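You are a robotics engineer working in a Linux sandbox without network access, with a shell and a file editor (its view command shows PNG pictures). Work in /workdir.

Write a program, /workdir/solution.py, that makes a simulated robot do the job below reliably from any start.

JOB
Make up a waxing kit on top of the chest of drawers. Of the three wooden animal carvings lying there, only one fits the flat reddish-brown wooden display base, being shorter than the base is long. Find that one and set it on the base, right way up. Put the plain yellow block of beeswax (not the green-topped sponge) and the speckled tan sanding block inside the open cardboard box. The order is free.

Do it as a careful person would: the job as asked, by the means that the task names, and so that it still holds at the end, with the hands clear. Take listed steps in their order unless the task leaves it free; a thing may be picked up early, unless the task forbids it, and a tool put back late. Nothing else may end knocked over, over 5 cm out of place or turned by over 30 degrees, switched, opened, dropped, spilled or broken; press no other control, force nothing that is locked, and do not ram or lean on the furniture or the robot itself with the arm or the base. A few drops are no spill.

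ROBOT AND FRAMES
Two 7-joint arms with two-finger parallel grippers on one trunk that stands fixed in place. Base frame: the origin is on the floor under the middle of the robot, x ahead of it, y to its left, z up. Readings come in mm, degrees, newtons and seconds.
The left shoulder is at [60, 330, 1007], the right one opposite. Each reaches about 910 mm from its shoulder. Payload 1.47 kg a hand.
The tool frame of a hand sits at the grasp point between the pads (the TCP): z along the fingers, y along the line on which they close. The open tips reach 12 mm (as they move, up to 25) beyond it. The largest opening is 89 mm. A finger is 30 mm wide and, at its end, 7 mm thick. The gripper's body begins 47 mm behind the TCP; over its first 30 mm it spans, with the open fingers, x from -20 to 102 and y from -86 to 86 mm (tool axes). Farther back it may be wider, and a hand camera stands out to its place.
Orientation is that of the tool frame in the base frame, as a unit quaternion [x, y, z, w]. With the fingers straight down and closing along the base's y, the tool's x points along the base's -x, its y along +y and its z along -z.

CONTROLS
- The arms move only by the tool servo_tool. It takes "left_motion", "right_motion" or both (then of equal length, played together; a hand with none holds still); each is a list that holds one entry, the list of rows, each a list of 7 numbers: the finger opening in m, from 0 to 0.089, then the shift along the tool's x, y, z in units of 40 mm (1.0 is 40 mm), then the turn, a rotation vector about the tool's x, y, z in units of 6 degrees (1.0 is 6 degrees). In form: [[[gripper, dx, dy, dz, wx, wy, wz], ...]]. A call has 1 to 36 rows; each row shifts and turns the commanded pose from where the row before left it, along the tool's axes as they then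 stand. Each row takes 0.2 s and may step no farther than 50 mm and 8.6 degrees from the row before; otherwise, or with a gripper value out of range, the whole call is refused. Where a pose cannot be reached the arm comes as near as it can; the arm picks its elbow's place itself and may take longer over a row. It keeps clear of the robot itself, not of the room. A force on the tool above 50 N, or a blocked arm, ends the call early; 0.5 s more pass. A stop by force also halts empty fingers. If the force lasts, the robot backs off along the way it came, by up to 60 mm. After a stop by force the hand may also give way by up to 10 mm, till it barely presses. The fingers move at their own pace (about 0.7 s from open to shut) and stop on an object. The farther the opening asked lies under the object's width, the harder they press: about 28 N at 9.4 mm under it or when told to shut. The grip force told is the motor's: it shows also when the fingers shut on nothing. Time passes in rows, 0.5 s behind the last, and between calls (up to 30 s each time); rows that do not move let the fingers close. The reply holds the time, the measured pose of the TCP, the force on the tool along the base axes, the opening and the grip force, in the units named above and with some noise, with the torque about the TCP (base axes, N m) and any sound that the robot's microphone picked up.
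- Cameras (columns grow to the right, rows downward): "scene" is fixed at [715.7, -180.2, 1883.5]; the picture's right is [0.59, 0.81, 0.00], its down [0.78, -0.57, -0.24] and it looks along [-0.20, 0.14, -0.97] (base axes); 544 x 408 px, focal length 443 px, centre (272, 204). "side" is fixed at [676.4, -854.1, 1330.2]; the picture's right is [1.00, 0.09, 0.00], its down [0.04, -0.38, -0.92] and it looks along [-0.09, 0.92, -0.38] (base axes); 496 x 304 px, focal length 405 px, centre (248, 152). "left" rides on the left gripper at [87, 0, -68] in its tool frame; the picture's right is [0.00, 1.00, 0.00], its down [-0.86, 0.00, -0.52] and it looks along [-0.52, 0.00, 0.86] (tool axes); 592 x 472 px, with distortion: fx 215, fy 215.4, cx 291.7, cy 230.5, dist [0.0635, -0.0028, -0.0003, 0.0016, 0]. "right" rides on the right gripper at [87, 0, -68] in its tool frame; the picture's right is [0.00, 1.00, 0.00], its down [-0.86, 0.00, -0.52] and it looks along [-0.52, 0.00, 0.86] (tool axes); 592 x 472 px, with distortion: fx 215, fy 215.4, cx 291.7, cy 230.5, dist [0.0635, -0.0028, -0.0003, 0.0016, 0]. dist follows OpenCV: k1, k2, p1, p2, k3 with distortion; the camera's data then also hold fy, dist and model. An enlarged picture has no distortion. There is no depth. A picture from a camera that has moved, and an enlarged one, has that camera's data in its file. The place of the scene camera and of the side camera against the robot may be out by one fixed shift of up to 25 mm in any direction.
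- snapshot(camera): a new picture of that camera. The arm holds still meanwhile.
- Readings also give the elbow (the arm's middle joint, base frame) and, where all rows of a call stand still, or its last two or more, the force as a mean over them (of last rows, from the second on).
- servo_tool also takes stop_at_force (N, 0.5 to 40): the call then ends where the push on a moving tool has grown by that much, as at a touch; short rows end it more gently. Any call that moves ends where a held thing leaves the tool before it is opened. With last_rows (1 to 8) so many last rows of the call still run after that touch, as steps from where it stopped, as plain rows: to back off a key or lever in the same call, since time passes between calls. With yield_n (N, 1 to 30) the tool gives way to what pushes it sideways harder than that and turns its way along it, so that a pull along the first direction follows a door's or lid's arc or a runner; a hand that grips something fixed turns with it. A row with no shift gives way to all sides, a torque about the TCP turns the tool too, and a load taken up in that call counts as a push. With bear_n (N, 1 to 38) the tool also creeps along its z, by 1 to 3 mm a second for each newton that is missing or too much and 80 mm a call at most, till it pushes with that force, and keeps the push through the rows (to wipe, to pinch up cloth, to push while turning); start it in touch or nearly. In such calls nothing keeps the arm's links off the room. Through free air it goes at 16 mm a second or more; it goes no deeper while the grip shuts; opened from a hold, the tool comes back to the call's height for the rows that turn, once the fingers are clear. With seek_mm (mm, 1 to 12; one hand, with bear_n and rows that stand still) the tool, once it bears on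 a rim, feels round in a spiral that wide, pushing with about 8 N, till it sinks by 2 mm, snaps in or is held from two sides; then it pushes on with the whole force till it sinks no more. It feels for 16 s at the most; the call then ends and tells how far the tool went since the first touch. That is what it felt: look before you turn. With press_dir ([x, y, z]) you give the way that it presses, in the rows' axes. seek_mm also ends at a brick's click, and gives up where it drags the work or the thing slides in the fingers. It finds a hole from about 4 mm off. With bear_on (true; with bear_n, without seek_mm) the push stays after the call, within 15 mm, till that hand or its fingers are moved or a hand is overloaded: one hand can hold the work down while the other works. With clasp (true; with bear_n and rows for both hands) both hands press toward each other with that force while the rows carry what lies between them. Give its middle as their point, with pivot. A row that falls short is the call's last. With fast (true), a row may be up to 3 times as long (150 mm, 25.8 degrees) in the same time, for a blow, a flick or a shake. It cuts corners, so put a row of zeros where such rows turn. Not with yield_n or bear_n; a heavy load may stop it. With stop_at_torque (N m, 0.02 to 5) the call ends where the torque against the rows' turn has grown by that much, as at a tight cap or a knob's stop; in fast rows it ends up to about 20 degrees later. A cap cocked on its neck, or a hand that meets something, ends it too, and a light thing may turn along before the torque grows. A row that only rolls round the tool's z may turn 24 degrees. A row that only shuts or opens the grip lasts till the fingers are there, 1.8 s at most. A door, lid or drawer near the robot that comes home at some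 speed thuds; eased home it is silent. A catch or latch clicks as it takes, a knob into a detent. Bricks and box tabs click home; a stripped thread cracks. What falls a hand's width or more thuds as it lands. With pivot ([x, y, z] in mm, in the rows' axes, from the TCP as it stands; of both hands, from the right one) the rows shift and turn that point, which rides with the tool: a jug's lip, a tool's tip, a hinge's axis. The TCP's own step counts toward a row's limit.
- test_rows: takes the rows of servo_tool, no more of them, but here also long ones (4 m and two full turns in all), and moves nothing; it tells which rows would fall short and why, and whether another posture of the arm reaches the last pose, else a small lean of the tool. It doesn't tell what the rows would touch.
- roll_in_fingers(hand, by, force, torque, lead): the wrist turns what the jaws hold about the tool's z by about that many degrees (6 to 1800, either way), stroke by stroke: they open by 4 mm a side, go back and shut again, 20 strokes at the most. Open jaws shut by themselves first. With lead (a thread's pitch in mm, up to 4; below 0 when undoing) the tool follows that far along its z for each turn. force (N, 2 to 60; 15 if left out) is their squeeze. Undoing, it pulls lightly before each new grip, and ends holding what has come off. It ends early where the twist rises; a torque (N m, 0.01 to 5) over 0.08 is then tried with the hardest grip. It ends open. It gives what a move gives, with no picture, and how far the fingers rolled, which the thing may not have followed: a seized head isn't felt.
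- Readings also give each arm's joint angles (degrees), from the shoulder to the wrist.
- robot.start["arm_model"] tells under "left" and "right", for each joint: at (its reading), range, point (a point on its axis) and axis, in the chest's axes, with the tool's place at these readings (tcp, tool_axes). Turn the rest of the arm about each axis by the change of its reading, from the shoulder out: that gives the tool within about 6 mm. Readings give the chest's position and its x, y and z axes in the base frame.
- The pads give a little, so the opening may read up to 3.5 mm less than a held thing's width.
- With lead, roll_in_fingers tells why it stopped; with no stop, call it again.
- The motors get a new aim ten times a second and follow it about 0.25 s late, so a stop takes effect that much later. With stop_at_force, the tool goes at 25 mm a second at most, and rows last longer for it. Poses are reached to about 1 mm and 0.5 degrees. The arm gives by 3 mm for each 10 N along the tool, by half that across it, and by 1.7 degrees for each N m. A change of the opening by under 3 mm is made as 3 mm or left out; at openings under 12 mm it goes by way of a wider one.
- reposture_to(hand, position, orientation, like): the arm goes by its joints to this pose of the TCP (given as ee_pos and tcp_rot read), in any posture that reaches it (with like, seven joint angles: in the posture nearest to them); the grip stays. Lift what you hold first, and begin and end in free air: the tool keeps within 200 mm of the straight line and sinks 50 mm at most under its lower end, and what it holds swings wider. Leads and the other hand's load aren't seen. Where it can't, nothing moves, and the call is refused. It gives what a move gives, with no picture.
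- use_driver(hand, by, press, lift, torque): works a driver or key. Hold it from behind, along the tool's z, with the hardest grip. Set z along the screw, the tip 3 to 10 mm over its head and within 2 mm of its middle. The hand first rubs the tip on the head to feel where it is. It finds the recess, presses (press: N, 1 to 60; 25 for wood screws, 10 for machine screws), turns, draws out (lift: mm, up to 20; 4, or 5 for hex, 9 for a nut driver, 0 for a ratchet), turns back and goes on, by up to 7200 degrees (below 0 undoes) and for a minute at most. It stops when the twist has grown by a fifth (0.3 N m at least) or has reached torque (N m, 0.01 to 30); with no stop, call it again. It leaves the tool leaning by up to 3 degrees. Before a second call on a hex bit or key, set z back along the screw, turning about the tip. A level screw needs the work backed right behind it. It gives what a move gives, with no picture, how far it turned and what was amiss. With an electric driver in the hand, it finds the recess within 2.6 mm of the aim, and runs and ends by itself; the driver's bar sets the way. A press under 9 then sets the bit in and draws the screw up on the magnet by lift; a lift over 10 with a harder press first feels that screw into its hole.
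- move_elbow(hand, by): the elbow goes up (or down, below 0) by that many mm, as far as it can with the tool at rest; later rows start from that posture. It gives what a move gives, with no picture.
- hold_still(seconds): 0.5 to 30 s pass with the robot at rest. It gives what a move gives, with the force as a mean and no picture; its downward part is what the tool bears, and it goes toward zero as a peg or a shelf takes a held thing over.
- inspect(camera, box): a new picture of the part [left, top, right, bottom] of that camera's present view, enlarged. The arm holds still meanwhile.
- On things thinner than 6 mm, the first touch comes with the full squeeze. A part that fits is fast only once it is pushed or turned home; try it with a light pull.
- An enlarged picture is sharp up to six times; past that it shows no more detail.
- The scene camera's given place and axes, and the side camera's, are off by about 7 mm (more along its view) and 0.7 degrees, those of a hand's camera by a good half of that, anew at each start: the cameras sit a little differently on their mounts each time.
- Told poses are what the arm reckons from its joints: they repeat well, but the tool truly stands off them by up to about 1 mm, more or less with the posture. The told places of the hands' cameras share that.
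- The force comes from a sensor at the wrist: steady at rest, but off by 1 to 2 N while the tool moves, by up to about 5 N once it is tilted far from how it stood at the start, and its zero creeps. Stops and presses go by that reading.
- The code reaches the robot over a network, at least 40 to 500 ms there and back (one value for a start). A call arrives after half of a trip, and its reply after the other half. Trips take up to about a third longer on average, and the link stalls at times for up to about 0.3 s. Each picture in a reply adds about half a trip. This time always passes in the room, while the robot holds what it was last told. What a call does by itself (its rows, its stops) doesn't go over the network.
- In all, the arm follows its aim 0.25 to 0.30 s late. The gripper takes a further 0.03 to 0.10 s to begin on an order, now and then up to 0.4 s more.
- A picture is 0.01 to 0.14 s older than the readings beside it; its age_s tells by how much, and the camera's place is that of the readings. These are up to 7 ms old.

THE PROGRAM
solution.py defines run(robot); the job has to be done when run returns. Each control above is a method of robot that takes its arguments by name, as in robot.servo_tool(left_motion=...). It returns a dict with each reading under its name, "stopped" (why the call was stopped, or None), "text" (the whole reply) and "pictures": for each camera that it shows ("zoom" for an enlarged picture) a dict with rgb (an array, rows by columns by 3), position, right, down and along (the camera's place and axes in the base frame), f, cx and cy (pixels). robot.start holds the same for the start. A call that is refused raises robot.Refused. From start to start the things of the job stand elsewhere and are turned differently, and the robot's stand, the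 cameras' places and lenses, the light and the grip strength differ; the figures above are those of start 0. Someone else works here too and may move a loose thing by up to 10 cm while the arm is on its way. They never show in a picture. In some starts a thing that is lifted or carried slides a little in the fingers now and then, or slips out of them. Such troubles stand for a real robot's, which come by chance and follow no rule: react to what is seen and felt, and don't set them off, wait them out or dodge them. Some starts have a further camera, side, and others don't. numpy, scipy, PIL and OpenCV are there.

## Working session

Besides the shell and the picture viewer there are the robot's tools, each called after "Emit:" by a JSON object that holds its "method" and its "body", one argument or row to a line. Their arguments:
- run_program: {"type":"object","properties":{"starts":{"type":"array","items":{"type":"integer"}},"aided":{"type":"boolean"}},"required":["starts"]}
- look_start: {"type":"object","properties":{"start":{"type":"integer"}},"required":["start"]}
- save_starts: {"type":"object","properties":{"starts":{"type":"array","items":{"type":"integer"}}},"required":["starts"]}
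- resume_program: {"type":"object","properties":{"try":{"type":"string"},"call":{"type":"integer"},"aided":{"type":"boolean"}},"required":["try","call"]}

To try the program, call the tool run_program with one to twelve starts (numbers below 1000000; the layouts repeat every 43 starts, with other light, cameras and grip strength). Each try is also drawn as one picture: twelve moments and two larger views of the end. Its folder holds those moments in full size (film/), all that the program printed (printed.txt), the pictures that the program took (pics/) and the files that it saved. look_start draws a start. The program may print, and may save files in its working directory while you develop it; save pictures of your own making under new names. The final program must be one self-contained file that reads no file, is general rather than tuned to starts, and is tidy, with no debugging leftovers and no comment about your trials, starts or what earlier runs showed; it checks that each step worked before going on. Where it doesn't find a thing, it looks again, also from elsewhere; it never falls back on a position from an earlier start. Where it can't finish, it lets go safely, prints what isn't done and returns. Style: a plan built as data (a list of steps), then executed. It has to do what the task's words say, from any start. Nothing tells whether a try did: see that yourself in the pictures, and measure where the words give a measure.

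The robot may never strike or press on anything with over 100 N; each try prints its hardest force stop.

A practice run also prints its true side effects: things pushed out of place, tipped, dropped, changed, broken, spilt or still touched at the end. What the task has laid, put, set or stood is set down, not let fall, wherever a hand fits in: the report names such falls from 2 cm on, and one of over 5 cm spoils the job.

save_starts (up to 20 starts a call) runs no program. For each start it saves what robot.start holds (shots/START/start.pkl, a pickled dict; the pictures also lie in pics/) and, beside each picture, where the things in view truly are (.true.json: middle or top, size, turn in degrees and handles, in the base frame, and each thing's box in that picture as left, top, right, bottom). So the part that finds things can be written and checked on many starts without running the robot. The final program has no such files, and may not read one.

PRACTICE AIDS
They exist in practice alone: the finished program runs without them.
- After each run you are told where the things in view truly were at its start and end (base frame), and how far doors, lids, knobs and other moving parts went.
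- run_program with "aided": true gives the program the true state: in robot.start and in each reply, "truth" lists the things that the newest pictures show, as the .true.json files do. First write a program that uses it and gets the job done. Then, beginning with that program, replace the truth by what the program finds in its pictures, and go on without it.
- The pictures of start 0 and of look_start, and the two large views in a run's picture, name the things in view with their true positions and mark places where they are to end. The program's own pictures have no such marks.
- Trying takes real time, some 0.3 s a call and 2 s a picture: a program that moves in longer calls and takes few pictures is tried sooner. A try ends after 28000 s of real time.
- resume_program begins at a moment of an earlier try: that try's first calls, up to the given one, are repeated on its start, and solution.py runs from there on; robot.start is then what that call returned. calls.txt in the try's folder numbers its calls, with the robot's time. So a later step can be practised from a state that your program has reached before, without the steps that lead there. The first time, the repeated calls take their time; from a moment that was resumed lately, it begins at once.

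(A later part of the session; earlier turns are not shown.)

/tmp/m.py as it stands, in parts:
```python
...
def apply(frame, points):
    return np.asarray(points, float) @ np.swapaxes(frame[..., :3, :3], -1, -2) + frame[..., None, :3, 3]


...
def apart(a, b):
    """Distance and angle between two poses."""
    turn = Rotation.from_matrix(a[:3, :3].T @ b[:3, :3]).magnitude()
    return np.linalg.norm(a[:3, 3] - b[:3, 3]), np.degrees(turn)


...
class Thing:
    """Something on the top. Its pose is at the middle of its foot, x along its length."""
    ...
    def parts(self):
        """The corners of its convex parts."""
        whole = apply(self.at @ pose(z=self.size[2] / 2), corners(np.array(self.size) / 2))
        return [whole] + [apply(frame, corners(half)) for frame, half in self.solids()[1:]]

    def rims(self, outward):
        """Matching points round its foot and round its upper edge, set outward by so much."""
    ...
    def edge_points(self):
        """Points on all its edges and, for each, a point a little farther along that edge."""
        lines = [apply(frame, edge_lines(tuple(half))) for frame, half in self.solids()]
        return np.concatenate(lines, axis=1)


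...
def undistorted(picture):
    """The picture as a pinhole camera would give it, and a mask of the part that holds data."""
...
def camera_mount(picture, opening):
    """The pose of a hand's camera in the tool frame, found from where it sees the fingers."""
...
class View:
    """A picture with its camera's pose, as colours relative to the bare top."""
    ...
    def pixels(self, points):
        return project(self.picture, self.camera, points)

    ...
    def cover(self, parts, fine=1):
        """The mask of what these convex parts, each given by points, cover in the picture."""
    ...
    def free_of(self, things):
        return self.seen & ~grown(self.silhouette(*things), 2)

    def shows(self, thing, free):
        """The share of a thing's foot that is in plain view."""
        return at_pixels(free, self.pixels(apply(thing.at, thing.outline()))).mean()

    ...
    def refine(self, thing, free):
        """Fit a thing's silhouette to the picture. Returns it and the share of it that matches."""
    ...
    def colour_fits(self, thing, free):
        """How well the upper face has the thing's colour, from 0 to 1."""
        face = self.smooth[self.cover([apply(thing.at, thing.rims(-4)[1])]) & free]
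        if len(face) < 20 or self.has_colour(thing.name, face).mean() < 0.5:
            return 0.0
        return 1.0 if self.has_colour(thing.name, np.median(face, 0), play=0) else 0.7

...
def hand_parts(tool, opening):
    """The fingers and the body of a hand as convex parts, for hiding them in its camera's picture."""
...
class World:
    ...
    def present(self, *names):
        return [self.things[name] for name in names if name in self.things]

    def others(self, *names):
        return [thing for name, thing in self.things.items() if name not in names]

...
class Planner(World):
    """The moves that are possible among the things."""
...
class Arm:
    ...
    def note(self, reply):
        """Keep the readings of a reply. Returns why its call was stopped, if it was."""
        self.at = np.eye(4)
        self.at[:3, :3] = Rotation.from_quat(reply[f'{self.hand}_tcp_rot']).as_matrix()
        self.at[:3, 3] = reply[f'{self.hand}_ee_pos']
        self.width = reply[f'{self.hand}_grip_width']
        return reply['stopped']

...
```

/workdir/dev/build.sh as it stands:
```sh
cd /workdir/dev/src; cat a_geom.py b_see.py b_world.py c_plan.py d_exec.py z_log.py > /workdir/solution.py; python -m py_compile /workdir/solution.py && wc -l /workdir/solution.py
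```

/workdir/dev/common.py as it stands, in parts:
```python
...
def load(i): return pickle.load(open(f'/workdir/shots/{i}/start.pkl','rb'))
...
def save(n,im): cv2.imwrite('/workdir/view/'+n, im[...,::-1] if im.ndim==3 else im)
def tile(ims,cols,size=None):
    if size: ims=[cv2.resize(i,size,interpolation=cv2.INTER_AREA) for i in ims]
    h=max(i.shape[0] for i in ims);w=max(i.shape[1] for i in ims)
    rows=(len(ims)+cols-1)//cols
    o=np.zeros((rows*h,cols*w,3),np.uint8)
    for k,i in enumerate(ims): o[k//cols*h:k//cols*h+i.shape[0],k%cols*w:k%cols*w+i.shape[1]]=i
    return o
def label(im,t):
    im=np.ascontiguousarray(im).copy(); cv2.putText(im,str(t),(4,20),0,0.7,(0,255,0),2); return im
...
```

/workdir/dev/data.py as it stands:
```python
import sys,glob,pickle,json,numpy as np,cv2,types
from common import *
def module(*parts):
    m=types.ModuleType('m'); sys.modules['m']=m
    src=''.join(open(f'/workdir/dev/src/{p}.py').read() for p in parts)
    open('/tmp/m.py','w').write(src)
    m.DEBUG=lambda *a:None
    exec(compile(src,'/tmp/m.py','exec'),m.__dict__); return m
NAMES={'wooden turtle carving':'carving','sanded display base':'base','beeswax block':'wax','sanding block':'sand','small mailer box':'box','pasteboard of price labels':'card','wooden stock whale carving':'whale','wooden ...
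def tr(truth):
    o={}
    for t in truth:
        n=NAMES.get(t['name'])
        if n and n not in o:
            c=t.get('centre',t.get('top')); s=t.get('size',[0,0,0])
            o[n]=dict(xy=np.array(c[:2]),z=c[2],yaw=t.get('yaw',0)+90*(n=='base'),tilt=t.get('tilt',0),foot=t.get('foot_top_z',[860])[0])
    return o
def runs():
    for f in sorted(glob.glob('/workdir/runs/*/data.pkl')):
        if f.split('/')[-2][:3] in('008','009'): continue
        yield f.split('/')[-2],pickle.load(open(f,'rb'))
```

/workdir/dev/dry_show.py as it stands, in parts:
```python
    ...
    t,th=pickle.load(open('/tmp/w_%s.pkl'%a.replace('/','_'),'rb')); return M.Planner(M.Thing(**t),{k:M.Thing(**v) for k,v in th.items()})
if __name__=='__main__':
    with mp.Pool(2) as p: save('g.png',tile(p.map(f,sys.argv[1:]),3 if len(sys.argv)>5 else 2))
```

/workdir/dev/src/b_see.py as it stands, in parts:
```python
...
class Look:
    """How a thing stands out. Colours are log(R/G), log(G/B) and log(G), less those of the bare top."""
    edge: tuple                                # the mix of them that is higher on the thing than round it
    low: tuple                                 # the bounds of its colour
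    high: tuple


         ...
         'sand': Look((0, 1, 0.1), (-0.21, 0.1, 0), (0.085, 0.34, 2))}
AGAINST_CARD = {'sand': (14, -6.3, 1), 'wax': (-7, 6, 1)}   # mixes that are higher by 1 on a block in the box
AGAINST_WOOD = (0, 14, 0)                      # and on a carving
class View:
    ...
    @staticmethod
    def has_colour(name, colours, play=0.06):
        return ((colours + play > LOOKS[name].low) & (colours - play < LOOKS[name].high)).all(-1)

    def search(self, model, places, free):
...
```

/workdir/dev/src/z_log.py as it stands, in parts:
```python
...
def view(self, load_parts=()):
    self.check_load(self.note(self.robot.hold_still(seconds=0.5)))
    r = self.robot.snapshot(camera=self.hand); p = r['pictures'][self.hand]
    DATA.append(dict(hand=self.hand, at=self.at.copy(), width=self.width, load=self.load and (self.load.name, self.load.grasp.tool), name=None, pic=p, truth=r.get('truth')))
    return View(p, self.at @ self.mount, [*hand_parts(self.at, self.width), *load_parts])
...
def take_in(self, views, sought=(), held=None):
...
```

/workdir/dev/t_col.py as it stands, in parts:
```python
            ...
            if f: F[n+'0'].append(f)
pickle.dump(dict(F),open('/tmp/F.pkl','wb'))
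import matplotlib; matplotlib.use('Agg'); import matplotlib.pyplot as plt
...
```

Emit:
{"method": "run_program", "body": {
  "starts": [2,3],
  "aided": true
}}

```text
start 2: the program ran to its end; ended at 591 s after 353 calls; force stops 0; side effects: none; picture: runs/012_start2/film.png
truly, at the start (base frame, mm): wooden turtle carving middle [565.0, 30.0, 872.0], turned -105.0 degrees; sanded display base middle [730.0, 115.0, 870.0], turned 0.0 degrees; beeswax block middle [559.0, -241.0, 872.0], turned 126.0 degrees; small mailer box top [850.0, -325.0, 863.0], turned 24.0 degrees; sanding block middle [666.0, -211.0, 875.0], turned 87.0 degrees; dolphin price label middle [572.0, -150.0, 861.0], turned -90.0 degrees; turtle price label middle [572.0, -100.0, 861.0], turned -90.0 degrees; pasteboard of price labels middle [588.0, -125.0, 861.0], turned 0.0 degrees; shark price label middle [604.0, -150.0, 861.0], turned -90.0 degrees; whale price label middle [604.0, -100.0, 861.0], turned -90.0 degrees
truly, at the end (base frame, mm): wooden turtle carving middle [731.0, 117.0, 892.0], turned -90.0 degrees; sanded display base middle [730.0, 115.0, 870.0], turned 0.0 degrees; beeswax block middle [909.0, -306.0, 876.0], turned -24.0 degrees; small mailer box top [851.0, -324.0, 863.0], turned 23.0 degrees; sanding block middle [700.0, -135.0, 875.0], turned 17.0 degrees
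truly, parts that move: small mailer box back long flap turns from 0 (shut) to 110 (open) degrees: 100 at the start, 95.4 to 100 on the way, 95.4 at the end; small mailer box first short flap turns from 0 (shut) to 110 (open) degrees: 98 at the start, 98 to 98.1 on the way, 98.1 at the end; small mailer box front long flap turns from 0 (shut) to 110 (open) degrees: 104 at the start, 104 to 104.2 on the way, 104.2 at the end; top chest drawer slides from 0 (shut) to 393 (open) mm: 0 at the start, 0 to 0 on the way, 0 at the end; small mailer box second short flap turns from 0 (shut) to 110 (open) degrees: 102 at the start, 102 to 105.3 on the way, 105.3 at the end
Trying to put the sanding block in the box: the sanding block is not to be seen where it was.
Trying to put the sanding block in the box: the sanding block is not to be seen where it was.
Trying to put the sanding block in the box: the sanding block is not to be seen where it was.
Trying to put the sanding block in the box: the sanding block is not to be seen where it was.
Trying to put the sanding block in the box: the sanding block is not to be seen where it was.
Trying to put the sanding block in the box: the sanding block is not to be seen where it was.
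Trying to put the sanding block in the box: the sanding block is not to be seen where it was.
Trying to put the sanding block in the box: the sanding block is not to be seen where it was.
Trying to put the sanding block in the box: the sanding block is not to be seen where it was.
Trying to put the sanding block in the box: the sanding block is not to be seen where it was.
Trying to put the sanding block in the box: the sanding block is not to be seen where it was.
Trying to put the sanding block in the box: the sanding block is not to be seen where it was.
Not done: put the sanding block in the box.

start 3: the program ran to its end; ended at 287 s after 157 calls; force stops 0; side effects: none; picture: runs/012_start3/film.png
truly, at the start (base frame, mm): wooden turtle carving middle [594.0, 294.0, 872.0], turned -2.0 degrees; sanded display base middle [812.0, 266.0, 870.0], turned -95.0 degrees; beeswax block middle [639.0, -86.0, 872.0], turned 100.0 degrees; small mailer box top [872.0, -59.0, 863.0], turned 171.0 degrees; sanding block middle [586.0, -302.0, 875.0], turned 29.0 degrees; turtle price label middle [572.0, 53.0, 861.0], turned -90.0 degrees; dolphin price label middle [572.0, 3.0, 861.0], turned -90.0 degrees; pasteboard of price labels middle [588.0, 28.0, 861.0], turned 0.0 degrees; whale price label middle [604.0, 53.0, 861.0], turned -90.0 degrees; shark price label middle [604.0, 3.0, 861.0], turned -90.0 degrees
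truly, at the end (base frame, mm): wooden turtle carving middle [811.0, 267.0, 892.0], turned -4.0 degrees; sanded display base middle [812.0, 266.0, 870.0], turned -95.0 degrees; beeswax block middle [927.0, -60.0, 876.0], turned 38.0 degrees; small mailer box top [869.0, -57.0, 863.0], turned 171.0 degrees; sanding block middle [830.0, -48.0, 879.0], turned 31.0 degrees
truly, parts that move: small mailer box second short flap turns from 0 (shut) to 110 (open) degrees: 102 at the start, 100.4 to 102 on the way, 100.4 at the end; small mailer box front long flap turns from 0 (shut) to 110 (open) degrees: 104 at the start, 104 to 104.9 on the way, 104.9 at the end; small mailer box back long flap turns from 0 (shut) to 110 (open) degrees: 100 at the start, 98.7 to 100 on the way, 98.7 at the end; top chest drawer slides from 0 (shut) to 393 (open) mm: 0 at the start, 0 to 0 on the way, 0 at the end; second chest drawer slides from 0 (shut) to 393 (open) mm: 0 at the start, 0 to 0 on the way, 0 at the end; small mailer box first short flap turns from 0 (shut) to 110 (open) degrees: 97.2 at the start, 97.2 to 99.4 on the way, 99.4 at the end
The waxing kit is made up.
```

```bash
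cd /workdir/runs; grep -v -E " (move|swing|observe) " 012_start3/debug.txt | cut -c1-170; echo; grep -v -E " (move|swing|observe) " 012_start2/debug.txt | cut -c1-170 | head -50
```

```text
    0 == look over the top
   18   view 2 ['carving 5.8 0.5', 'base 3.7 0.4', 'wax 0.9 -0.5', 'box 2.5 -0.4', 'sand 0.6 -0.1', 'box 2.5 -0.4'] 3.6s {'wax': (638, -86, 100), 'sand': (586, -302, 29),
   18 survey 3 []
   18 == set the carving that fits on the display base
   27   view 3 ['base 2.3 0.3'] 0.2s {'base': (814, 267, 175)}
   31   view 4 ['carving 4.5 0.5'] 0.1s {'carving': (598, 294, -2)}
   35   view 5 ['carving 3.8 -1.0'] 0.1s {'carving': (598, 295, -3)}
   41 grip 0 46.2
   47   view 6 ['base 1.8 0.6'] 0.1s {'base': (813, 268, 176)}
   54 lowered [ 1.2 -0.5 -0.5]
   55 grip 58.2 58.5
   60 grip 88.8 88.4
   62   view 7 ['carving 5.1 7.4 BIG', 'base 2.8 0.4'] 0.6s {'carving': (815, 269, 3), 'base': (815, 267, 175)}
   62 == put the sanding block in the box
   69   view 8 ['box 1.5 -0.4', 'box 1.5 -0.4'] 0.8s {'box': (871, -58, 171)}
   74   view 9 ['wax 1.5 -0.1'] 0.1s {'wax': (637, -86, 100)}
   77   view 10 ['sand 1.8 -0.4'] 0.1s {'sand': (584, -301, 29)}
   77 loading [ 739. -118.] 153 12 ('wax', array([650., 137.]))
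   85   view 11 ['wax 1.8 0.2'] 0.0s {'wax': (637, -85, 100)}
   91 grip 0 50.0
  102 lowered [-0.1  0.7  0.3]
  103 grip 62 62.6
  108 grip 88.8 88.4
  111   view 12 ['wax 2.1 -0.0'] 0.1s {'wax': (648, 138, 38)}
  111 loading [ 739. -106.] 153 12 None
  117   view 13 ['box 4.4 -0.5', 'box 4.4 -0.5'] 0.8s {'box': (868, -57, 171)}
  123 grip 0 3.1
  131 grip 27.1 26.9
  135 grip 88.8 88.7
  139   view 14 ['box 1.4 -0.3', 'box 1.4 -0.3'] 1.0s {'box': (739, -108, 153)}
  145   view 15 ['sand 0.8 0.1'] 0.1s {'sand': (586, -301, 29)}
  151 grip 0 61.9
  158   view 16 ['box 1.2 -0.7', 'box 1.2 -0.7'] 0.5s {'box': (740, -107, 152)}
  171 lowered [ 0.2  0.4 -0.1]
  172 grip 69 69.4
  178 grip 88.8 88.7
  181   view 17 ['box 2.2 -0.4', 'sand 1.9 -0.4', 'box 2.2 -0.4'] 0.9s {'sand': (703, -89, 13), 'box': (738, -107, 153)}
  181 == put the beeswax in the box
  185   view 18 ['box 2.0 -0.4', 'box 2.0 -0.4'] 0.9s {'box': (738, -107, 153)}
  192   view 19 ['wax 2.0 1.1'] 0.1s {'wax': (652, 138, 39)}
  202   view 20 ['wax 1.2 0.7'] 0.0s {'wax': (649, 138, 39)}
  208 grip 0 50.0
  215   view 21 ['box 1.4 -0.5', 'box 1.4 -0.5'] 0.2s {'box': (741, -107, 152)}
  227 lowered [-0.6 -0.4  1.4]
  228 grip 57 57.1
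  234 grip 88.8 88.4
  237   view 22 ['wax 2.8 -2.4', 'box 2.0 -0.4', 'box 2.0 -0.4'] 0.9s {'wax': (790, -131, 18), 'box': (738, -107, 153)}
  237 == slide the box back to its place
  241   view 23 ['box 1.8 -0.4', 'box 1.8 -0.4'] 0.9s {'box': (738, -107, 153)}
  247   view 24 ['box 1.7 -0.7', 'box 1.7 -0.7'] 1.1s {'box': (738, -109, 152)}
  254 grip 0 3.1
  262 grip 27.1 26.9
  266 grip 88.8 88.7
  269   view 25 ['box 1.3 -0.3', 'box 1.3 -0.3'] 0.9s {'box': (868, -57, 171)}
  269 == look the work over
  276   view 26 ['carving 4.9 9.2 BIG', 'base 2.6 0.2'] 0.6s {'base': (814, 267, 175), 'carving': (815, 269, 5)}
  283   view 27 ['wax 6.0 2.6', 'box 1.3 -0.4', 'sand 2.3 -0.4', 'box 1.3 -0.4'] 0.9s {'box': (868, -57, 171), 'sand': (829, -50, 31), 'wax': (922, -62, 41)}
  283 == bring the hands clear

    0 == look over the top
   19   view 2 ['carving 3.9 -0.0', 'base 0.5 0.0', 'wax 1.3 -0.8', 'box 5.6 -0.8', 'sand 2.4 0.3', 'box 5.6 -0.8'] 3.6s {'wax': (560, -240, 125), 'sand': (668, -210, 87)
   19 survey 3 []
   19 == set the carving that fits on the display base
   30   view 3 ['base 0.7 0.1'] 0.1s {'base': (730, 116, 90)}
   34   view 4 ['carving 3.1 -0.0'] 0.1s {'carving': (563, 27, -105)}
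   42   view 5 ['carving 2.3 -0.0'] 0.0s {'carving': (564, 28, -105)}
   48 grip 0 45.9
   53   view 6 ['base 0.7 -0.5'] 0.0s {'base': (731, 115, 89)}
   60 lowered [-0.5 -0.6  0. ]
   62 grip 57.9 58.1
   67 grip 88.8 88.7
   71   view 7 ['carving 4.0 0.2', 'base 0.6 -0.1'] 0.5s {'carving': (728, 115, -90), 'base': (730, 115, 90)}
   71 == put the sanding block in the box
   78   view 8 ['box 2.0 -0.4', 'box 2.0 -0.4'] 0.8s {'box': (852, -325, 24)}
   84   view 9 ['wax 1.3 0.2'] 0.1s {'wax': (559, -240, 126)}
   88   view 10 ['sand 1.2 -0.8'] 0.1s {'sand': (667, -210, 86)}
   88 loading [ 756. -325.] 24 9 ('sand', array([ 699., -135.]))
   95   view 11 ['sand 0.6 -0.1'] 0.1s {'sand': (666, -211, 87)}
  102 grip 0 61.9
  113 lowered [ 1.5 -0.2 -0.7]
  114 grip 74 74.1
  119 grip 88.8 88.7
  122   view 12 ['sand 0.9 -0.3'] 0.1s {'sand': (701, -134, 17)}
  122 loading [ 756. -325.] 24 9 ('wax', array([576.,  -8.]))
  131   view 13 ['wax 0.4 -0.3'] 0.1s {'wax': (559, -241, 126)}
  137 grip 0 50.0
  149 lowered [0.7 0.9 0.3]
  151 grip 62 62.6
  155 grip 88.8 88.7
  158   view 14 ['wax 1.4 -0.4'] 0.1s {'wax': (576, -7, 32)}
  158 loading [ 756. -325.] 24 9 None
  165   view 15 ['box 1.5 -0.8', 'box 1.5 -0.8'] 0.8s {'box': (851, -324, 23)}
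  172 grip 0 3.1
  177 grip 27.1 26.9
  182 grip 88.8 88.7
  184   view 16 ['box 3.5 -0.4', 'box 3.5 -0.4'] 1.0s {'box': (756, -323, 24)}
  191   view 17 [] 0.1s {'sand': (701, -134, 17)}
  191 trouble the sanding block is not to be seen where it was
  193 == put the sanding block in the box
  195 grip 88.8 88.7
  199   view 18 ['box 3.9 -0.3', 'box 3.9 -0.3'] 0.9s {'box': (757, -322, 24)}
  204   view 19 ['wax 1.6 -0.3'] 0.1s {'wax': (577, -7, 32)}
  207   view 20 ['sand 1.1 -0.1'] 0.3s {'sand': (701, -135, 17)}
  212   view 21 [] 0.1s {'sand': (701, -135, 17)}
  212 trouble the sanding block is not to be seen where it was
  215 == put the sanding block in the box
  217 grip 88.8 88.7
  220   view 22 ['box 4.0 -0.4', 'box 4.0 -0.4'] 0.9s {'box': (757, -323, 24)}
  224   view 23 ['wax 1.0 -0.4'] 0.1s {'wax': (576, -7, 32)}
```

View /workdir/runs/012_start3/film.png

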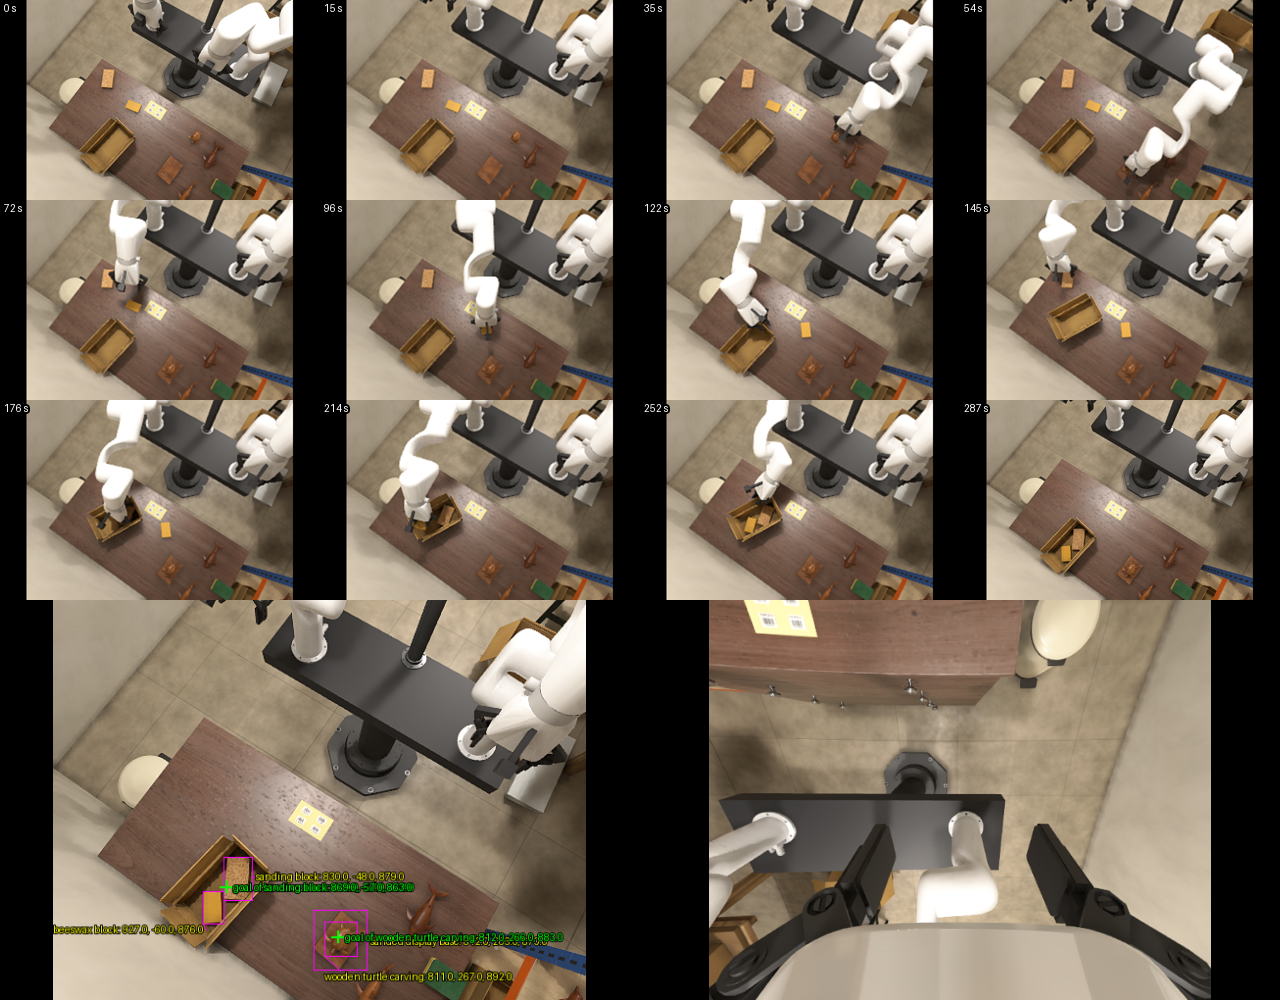

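```bash
cd /workdir/dev; cat > rp.py <<'E'
from data import *
import functools
M=module('a_geom','b_see','b_world','c_plan','d_exec')
@functools.lru_cache(4)
def rec(r):
    d=pickle.load(open(glob.glob(f'/workdir/runs/{r}*/data.pkl')[0] if '_' not in r else f'/workdir/runs/{r}/data.pkl','rb'))
    d['mounts']={h:M.camera_mount(d['start']['pictures'][h],d['start'][h+'_grip_width']) for h in('left','right')}; return d
def state(d,i):
    e=d['data'][i]; hid=M.hand_parts(e['at'],e['width']); W=None
    if 'before' in e: W=M.Planner(M.Thing(**e['top']),{k:M.Thing(**v) for k,v in e['before'].items()})
    if e['load']: hid+=M.replace(W[e['load'][0]],at=e['at']@np.linalg.inv(e['load'][1])).parts()
    return e,W,M.View(e['pic'],e['at']@d['mounts'][e['hand']],hid)
def pic(e,v,W,txt=''):
    im=M.undistorted(e['pic'])[0].astype(np.uint8); im[~v.seen]=im[~v.seen]//2+np.uint8([0,0,60])
    for t in (W.others() if W else ()):
        P=M.apply(t.at,t.shape) if t.name=='carving' else t.edge_points()[0]
        for u in v.pixels(P[(P-v.camera[:3,3])@v.camera[:3,2]>5]): cv2.circle(im,(int(u[0]+.5),int(u[1]+.5)),0,(0,255,0),-1)
    return label(im,txt)
if __name__=='__main__':
    ims=[]
    for a in sys.argv[1:]:
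        r,i=a.split(':'); e,W,v=state(rec(r),int(i))
        for n in e.get('sought',()):
            if n in M.LOOKS and n in W.things:
                free=v.free_of([] if n=='box' else W.present('box')); f,s=v.refine(W[n],free)
                face=v.smooth[v.cover([M.apply(f.at,f.rims(-4)[1])])&free]
                print(a,n,'shows %.2f score %.2f colour %.1f'%(v.shows(W[n],free),s,v.colour_fits(f,free)),np.median(face,0).round(2),M.apart(f.at,W[n].at))
        if W: print(a,e['sought'],W.take_in([v],e['sought'],e['load'] and e['load'][0]))
        ims.append(pic(e,v,W,a))
    save('g.png',tile(ims,min(3,len(ims))))
E
python rp.py 012_start2:17 012_start2:11 012_start2:20
```

```text
012_start2:17 sand shows 1.00 score 0.00 colour 0.0 [ 0.07  0.32 -0.11] (np.float64(0.9929802701628823), np.float64(0.19332221467759117))
012_start2:17 ('sand',) set()
012_start2:11 sand shows 1.00 score 0.86 colour 1.0 [-0.01  0.21  0.53] (np.float64(0.6520009562049591), np.float64(0.6705582796008491))
012_start2:11 ('sand',) {'labels', 'sand'}
012_start2:20 sand shows 1.00 score 0.70 colour 0.7 [ 0.05  0.3  -0.  ] (np.float64(0.3839614919033439), np.float64(0.18427935575648105))
012_start2:20 sand shows 1.00 score 0.70 colour 0.7 [ 0.05  0.3  -0.  ] (np.float64(0.3839614919033439), np.float64(0.18427935575648105))
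012_start2:20 ('sand', 'sand') {'labels', 'box', 'sand', 'base'}
```

View /workdir/view/g.png

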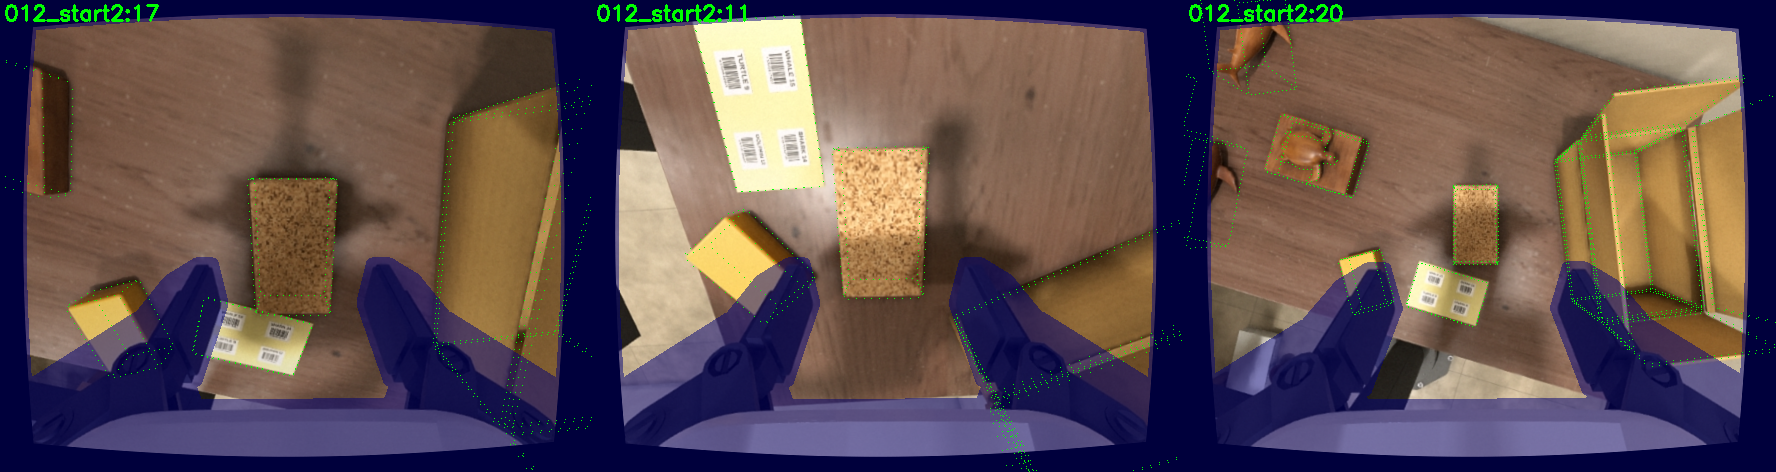

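```bash
cd /workdir/dev; python - <<'E'
s=open('src/b_see.py').read()
a=s.index("    low: tuple   "); b=s.index("AGAINST_CARD =")
s=s[:a]+'''    hue: tuple                                 # the bounds of the first less 0.45 of the second, which shade hardly changes
    warmth: tuple                              # the bounds of the second


LOOKS = {'box': Look((0, 1, 0), (-0.28, -0.05), (0.18, 2)),
         'labels': Look((-0.8, 0.5, 0.3), (-0.42, -0.14), (-0.3, 0.22)),
         'base': Look((0.3, 0.8, 0), (-0.025, 0.2), (0.13, 0.55)),
         'wax': Look((0, 1, 0), (-0.9, -0.2), (0.32, 2)),
         'sand': Look((0, 1, 0.1), (-0.26, -0.025), (0.1, 0.42))}
'''+s[b:]
s=s.replace('''        return ((colours + play > LOOKS[name].low) & (colours - play < LOOKS[name].high)).all(-1)
''','''        values = np.stack([colours[..., 0] - 0.45 * colours[..., 1], colours[..., 1]], -1)
        low, high = np.transpose([LOOKS[name].hue, LOOKS[name].warmth])
        return ((values + play > low) & (values - play < high)).all(-1)
''').replace("def has_colour(name, colours, play=0.06):","def has_colour(name, colours, play=0.05):")
open('src/b_see.py','w').write(s)
import pickle,numpy as np
F=pickle.load(open('/tmp/F.pkl','rb'))
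for n in F: a=np.array(F[n]); print(n,np.percentile(a[:,0]-.45*a[:,1],[0,5,95,100]).round(2),np.percentile(a[:,1],[0,5,95,100]).round(2))
E
python rp.py 012_start2:17 012_start2:11 012_start2:20 | cut -c1-90; sh build.sh
```

```text
base [0.02 0.03 0.05 0.05] [0.18 0.19 0.27 0.29]
wax [-0.53 -0.45 -0.27 -0.26] [0.33 0.45 0.9  0.99]
sand [-0.27 -0.16 -0.08 -0.07] [0.15 0.16 0.27 0.3 ]
labels [-0.3  -0.29 -0.17 -0.16] [-0.2  -0.16  0.11  0.19]
base0 [0.04 0.04 0.05 0.06] [0.24 0.24 0.26 0.27]
wax0 [-0.51 -0.48 -0.35 -0.32] [0.34 0.47 0.82 0.86]
labels0 [-0.29 -0.26 -0.17 -0.14] [-0.21 -0.18  0.03  0.06]
sand0 [-0.21 -0.19 -0.1  -0.09] [0.11 0.13 0.18 0.18]
012_start2:17 sand shows 1.00 score 0.77 colour 1.0 [ 0.07  0.32 -0.11] (np.float64(0.9929
012_start2:17 ('sand',) {'sand'}
012_start2:11 sand shows 1.00 score 0.86 colour 1.0 [-0.01  0.21  0.53] (np.float64(0.6520
012_start2:11 ('sand',) {'labels', 'sand'}
012_start2:20 sand shows 1.00 score 1.00 colour 1.0 [ 0.05  0.3  -0.  ] (np.float64(0.3839
012_start2:20 sand shows 1.00 score 1.00 colour 1.0 [ 0.05  0.3  -0.  ] (np.float64(0.3839
012_start2:20 ('sand', 'sand') {'box', 'base', 'labels', 'sand'}
1526 /workdir/solution.py
```

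Emit:
{"method": "run_program", "body": {
  "starts": [2,4,5,7,8,10],
  "aided": true
}}

```text
start 2: the program ran to its end; ended at 323 s after 171 calls; force stops 0; side effects: none; picture: runs/013_start2/film.png
truly, at the start (base frame, mm): wooden turtle carving middle [565.0, 30.0, 872.0], turned -105.0 degrees; sanded display base middle [730.0, 115.0, 870.0], turned 0.0 degrees; beeswax block middle [559.0, -241.0, 872.0], turned 126.0 degrees; small mailer box top [850.0, -325.0, 863.0], turned 24.0 degrees; sanding block middle [666.0, -211.0, 875.0], turned 87.0 degrees; dolphin price label middle [572.0, -150.0, 861.0], turned -90.0 degrees; turtle price label middle [572.0, -100.0, 861.0], turned -90.0 degrees; pasteboard of price labels middle [588.0, -125.0, 861.0], turned 0.0 degrees; shark price label middle [604.0, -150.0, 861.0], turned -90.0 degrees; whale price label middle [604.0, -100.0, 861.0], turned -90.0 degrees
truly, at the end (base frame, mm): wooden turtle carving middle [732.0, 117.0, 892.0], turned -90.0 degrees; sanded display base middle [730.0, 115.0, 870.0], turned 0.0 degrees; beeswax block middle [905.0, -306.0, 876.0], turned -23.0 degrees; small mailer box top [850.0, -325.0, 863.0], turned 23.0 degrees; sanding block middle [812.0, -342.0, 879.0], turned -16.0 degrees
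truly, parts that move: small mailer box back long flap turns from 0 (shut) to 110 (open) degrees: 100 at the start, 98.1 to 100 on the way, 98.1 at the end; small mailer box first short flap turns from 0 (shut) to 110 (open) degrees: 98 at the start, 98 to 98 on the way, 98 at the end; small mailer box front long flap turns from 0 (shut) to 110 (open) degrees: 104 at the start, 104 to 104.3 on the way, 104.3 at the end; top chest drawer slides from 0 (shut) to 393 (open) mm: 0 at the start, 0 to 0 on the way, 0 at the end; small mailer box second short flap turns from 0 (shut) to 110 (open) degrees: 102 at the start, 102 to 103.3 on the way, 103.3 at the end
The waxing kit is made up.

start 4: the program ran to its end; ended at 340 s after 177 calls; force stops 0; side effects: none; picture: runs/013_start4/film.png
truly, at the start (base frame, mm): wooden turtle carving middle [581.0, 87.0, 872.0], turned -82.0 degrees; sanded display base middle [792.0, 205.0, 870.0], turned -22.0 degrees; beeswax block middle [689.0, 19.0, 872.0], turned 84.0 degrees; small mailer box top [793.0, -184.0, 863.0], turned -79.0 degrees; sanding block middle [564.0, -337.0, 875.0], turned -63.0 degrees
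truly, at the end (base frame, mm): wooden turtle carving middle [792.0, 205.0, 892.0], turned 56.0 degrees; sanded display base middle [792.0, 205.0, 870.0], turned -21.0 degrees; beeswax block middle [806.0, -240.0, 876.0], turned -33.0 degrees; small mailer box top [790.0, -184.0, 863.0], turned -80.0 degrees; sanding block middle [784.0, -145.0, 879.0], turned -40.0 degrees
truly, parts that move: small mailer box first short flap turns from 0 (shut) to 110 (open) degrees: 98 at the start, 92.3 to 98 on the way, 92.3 at the end; small mailer box front long flap turns from 0 (shut) to 110 (open) degrees: 104 at the start, 104 to 104 on the way, 104 at the end; small mailer box second short flap turns from 0 (shut) to 110 (open) degrees: 102 at the start, 102 to 102.1 on the way, 102.1 at the end; small mailer box back long flap turns from 0 (shut) to 110 (open) degrees: 100 at the start, 100 to 100.5 on the way, 100.5 at the end; top chest drawer slides from 0 (shut) to 393 (open) mm: 0 at the start, 0 to 0 on the way, 0 at the end; second chest drawer slides from 0 (shut) to 393 (open) mm: 0 at the start, 0 to 0 on the way, 0 at the end
Trying to set the carving that fits on the display base: the carving that fits the base slipped out of the fingers.
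Trying to set the carving that fits on the display base: the carving that fits the base slipped out of the fingers.
The waxing kit is made up.

start 5: the program ran to its end; ended at 293 s after 170 calls; force stops 0; side effects: none; picture: runs/013_start5/film.png
truly, at the start (base frame, mm): wooden turtle carving middle [555.0, 176.0, 872.0], turned -156.0 degrees; sanded display base middle [697.0, 145.0, 870.0], turned -104.0 degrees; beeswax block middle [607.0, -203.0, 872.0], turned -92.0 degrees; small mailer box top [882.0, -60.0, 863.0], turned 76.0 degrees; sanding block middle [714.0, -327.0, 875.0], turned -24.0 degrees; dolphin price label middle [572.0, -110.0, 861.0], turned -90.0 degrees
truly, at the end (base frame, mm): wooden turtle carving middle [702.0, 144.0, 892.0], turned 165.0 degrees; sanded display base middle [697.0, 144.0, 870.0], turned -105.0 degrees; beeswax block middle [897.0, -1.0, 876.0], turned -151.0 degrees; small mailer box top [880.0, -58.0, 863.0], turned 77.0 degrees; sanding block middle [870.0, -98.0, 879.0], turned 36.0 degrees
truly, parts that move: small mailer box back long flap turns from 0 (shut) to 110 (open) degrees: 100 at the start, 100 to 100.1 on the way, 100.1 at the end; small mailer box first short flap turns from 0 (shut) to 110 (open) degrees: 98 at the start, 94.3 to 98.4 on the way, 94.3 at the end; small mailer box second short flap turns from 0 (shut) to 110 (open) degrees: 102 at the start, 102 to 103.8 on the way, 103.8 at the end; small mailer box front long flap turns from 0 (shut) to 110 (open) degrees: 104 at the start, 104 to 104.1 on the way, 104.1 at the end; top chest drawer slides from 0 (shut) to 393 (open) mm: 0 at the start, 0 to 0 on the way, 0 at the end
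Trying to put the sanding block in the box: the sanding block is not where it was.
The waxing kit is made up.

start 7: the program ran to its end; ended at 266 s after 137 calls; force stops 0; side effects: none; picture: runs/013_start7/film.png
truly, at the start (base frame, mm): wooden turtle carving middle [545.0, 48.0, 872.0], turned -104.0 degrees; sanded display base middle [727.0, 162.0, 870.0], turned -21.0 degrees; beeswax block middle [526.0, -333.0, 872.0], turned 108.0 degrees; small mailer box top [802.0, -55.0, 863.0], turned 30.0 degrees; sanding block middle [547.0, -185.0, 875.0], turned -10.0 degrees; dolphin price label middle [572.0, -96.0, 861.0], turned -90.0 degrees; turtle price label middle [572.0, -46.0, 861.0], turned -90.0 degrees; pasteboard of price labels middle [588.0, -71.0, 861.0], turned 0.0 degrees; shark price label middle [604.0, -96.0, 861.0], turned -90.0 degrees; whale price label middle [604.0, -46.0, 861.0], turned -90.0 degrees; small mailer box first short flap middle [703.0, -113.0, 969.0], turned to 98.0 degrees (shut 0.0, open 110.0); small mailer box back long flap middle [766.0, 6.0, 973.0], turned to 100.0 degrees (shut 0.0, open 110.0)
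truly, at the end (base frame, mm): wooden turtle carving middle [726.0, 161.0, 892.0], turned 70.0 degrees; sanded display base middle [727.0, 162.0, 870.0], turned -21.0 degrees; beeswax block middle [851.0, -31.0, 876.0], turned 164.0 degrees; small mailer box top [800.0, -55.0, 863.0], turned 31.0 degrees; sanding block middle [768.0, -79.0, 879.0], turned -8.0 degrees
truly, parts that move: small mailer box first short flap turns from 0 (shut) to 110 (open) degrees: 98 at the start, 98 to 98.1 on the way, 98.1 at the end; small mailer box back long flap turns from 0 (shut) to 110 (open) degrees: 100 at the start, 98.3 to 100.9 on the way, 98.3 at the end; small mailer box second short flap turns from 0 (shut) to 110 (open) degrees: 102 at the start, 102 to 102.1 on the way, 102.1 at the end; small mailer box front long flap turns from 0 (shut) to 110 (open) degrees: 104 at the start, 104 to 106.2 on the way, 106.2 at the end; top chest drawer slides from 0 (shut) to 393 (open) mm: 0 at the start, 0 to 0 on the way, 0 at the end
The waxing kit is made up.

start 8: the program ran to its end; ended at 399 s after 215 calls; force stops 0; side effects: none; picture: runs/013_start8/film.png
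truly, at the start (base frame, mm): wooden turtle carving middle [642.0, 125.0, 872.0], turned 60.0 degrees; sanded display base middle [785.0, 172.0, 870.0], turned 79.0 degrees; beeswax block middle [712.0, -102.0, 872.0], turned -169.0 degrees; small mailer box top [878.0, -67.0, 863.0], turned 119.0 degrees; sanding block middle [594.0, -257.0, 875.0], turned -121.0 degrees; turtle price label middle [622.0, 17.0, 861.0], turned -90.0 degrees
truly, at the end (base frame, mm): wooden turtle carving middle [783.0, 172.0, 892.0], turned -11.0 degrees; sanded display base middle [785.0, 172.0, 870.0], turned 79.0 degrees; beeswax block middle [910.0, -115.0, 876.0], turned 166.0 degrees; small mailer box top [878.0, -69.0, 863.0], turned 119.0 degrees; sanding block middle [861.0, -32.0, 879.0], turned 158.0 degrees
truly, parts that move: small mailer box second short flap turns from 0 (shut) to 110 (open) degrees: 102 at the start, 97.7 to 102 on the way, 98.2 at the end; small mailer box back long flap turns from 0 (shut) to 110 (open) degrees: 100 at the start, 100 to 101.2 on the way, 101.2 at the end; small mailer box front long flap turns from 0 (shut) to 110 (open) degrees: 104 at the start, 104 to 106.6 on the way, 106.6 at the end; small mailer box first short flap turns from 0 (shut) to 110 (open) degrees: 98 at the start, 98 to 99.2 on the way, 99.2 at the end; top chest drawer slides from 0 (shut) to 393 (open) mm: 0 at the start, 0 to 0 on the way, 0 at the end
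Trying to set the carving that fits on the display base: the carving that fits the base slipped out of the fingers.
Trying to put the sanding block in the box: the beeswax slipped out of the fingers.
The waxing kit is made up.

start 10: the program ran to its end; ended at 372 s after 197 calls; force stops 0; side effects: none; picture: runs/013_start10/film.png
truly, at the start (base frame, mm): wooden turtle carving middle [784.0, 2.0, 872.0], turned 93.0 degrees; sanded display base middle [780.0, 179.0, 870.0], turned 0.0 degrees; beeswax block middle [695.0, -174.0, 872.0], turned 172.0 degrees; small mailer box top [942.0, 124.0, 863.0], turned 103.0 degrees; sanding block middle [876.0, -303.0, 875.0], turned 171.0 degrees; dolphin price label middle [622.0, -86.0, 861.0], turned -90.0 degrees; turtle price label middle [622.0, -36.0, 861.0], turned -90.0 degrees; pasteboard of price labels middle [638.0, -61.0, 861.0], turned 0.0 degrees; shark price label middle [654.0, -86.0, 861.0], turned -90.0 degrees; whale price label middle [654.0, -36.0, 861.0], turned -90.0 degrees
truly, at the end (base frame, mm): wooden turtle carving middle [779.0, 173.0, 892.0], turned 90.0 degrees; sanded display base middle [781.0, 179.0, 870.0], turned 0.0 degrees; beeswax block middle [933.0, 182.0, 876.0], turned -124.0 degrees; small mailer box top [940.0, 126.0, 863.0], turned 103.0 degrees; sanding block middle [951.0, 84.0, 879.0], turned -116.0 degrees
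truly, parts that move: small mailer box back long flap turns from 0 (shut) to 110 (open) degrees: 100 at the start, 100 to 100.1 on the way, 100.1 at the end; small mailer box second short flap turns from 0 (shut) to 110 (open) degrees: 102 at the start, 102 to 103.1 on the way, 102 at the end; small mailer box first short flap turns from 0 (shut) to 110 (open) degrees: 98 at the start, 98 to 98.1 on the way, 98 at the end; small mailer box front long flap turns from 0 (shut) to 110 (open) degrees: 104 at the start, 104 to 105 on the way, 105 at the end; top chest drawer slides from 0 (shut) to 393 (open) mm: 0 at the start, 0 to 0 on the way, 0 at the end
Trying to set the carving that fits on the display base: the carving that fits the base is not where it was.
The waxing kit is made up.
```

```bash
cd /workdir/dev; cat build.sh; wc -l src/*.py; ls /workdir/runs | tail -20
```

```text
cd /workdir/dev/src; cat a_geom.py b_see.py b_world.py c_plan.py d_exec.py z_log.py > /workdir/solution.py; python -m py_compile /workdir/solution.py && wc -l /workdir/solution.py
  307 src/a_geom.py
  301 src/b_see.py
  184 src/b_world.py
  294 src/c_plan.py
  410 src/d_exec.py
    7 src/r1.py
   68 src/z_aided.py
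   30 src/z_log.py
 1601 total
005_start0
006_start0
007_start0
008_start0
009_start0
010_start0
011_start1
011_start20
011_start31
011_start47
011_start6
011_start9
012_start2
012_start3
013_start10
013_start2
013_start4
013_start5
013_start7
013_start8
```

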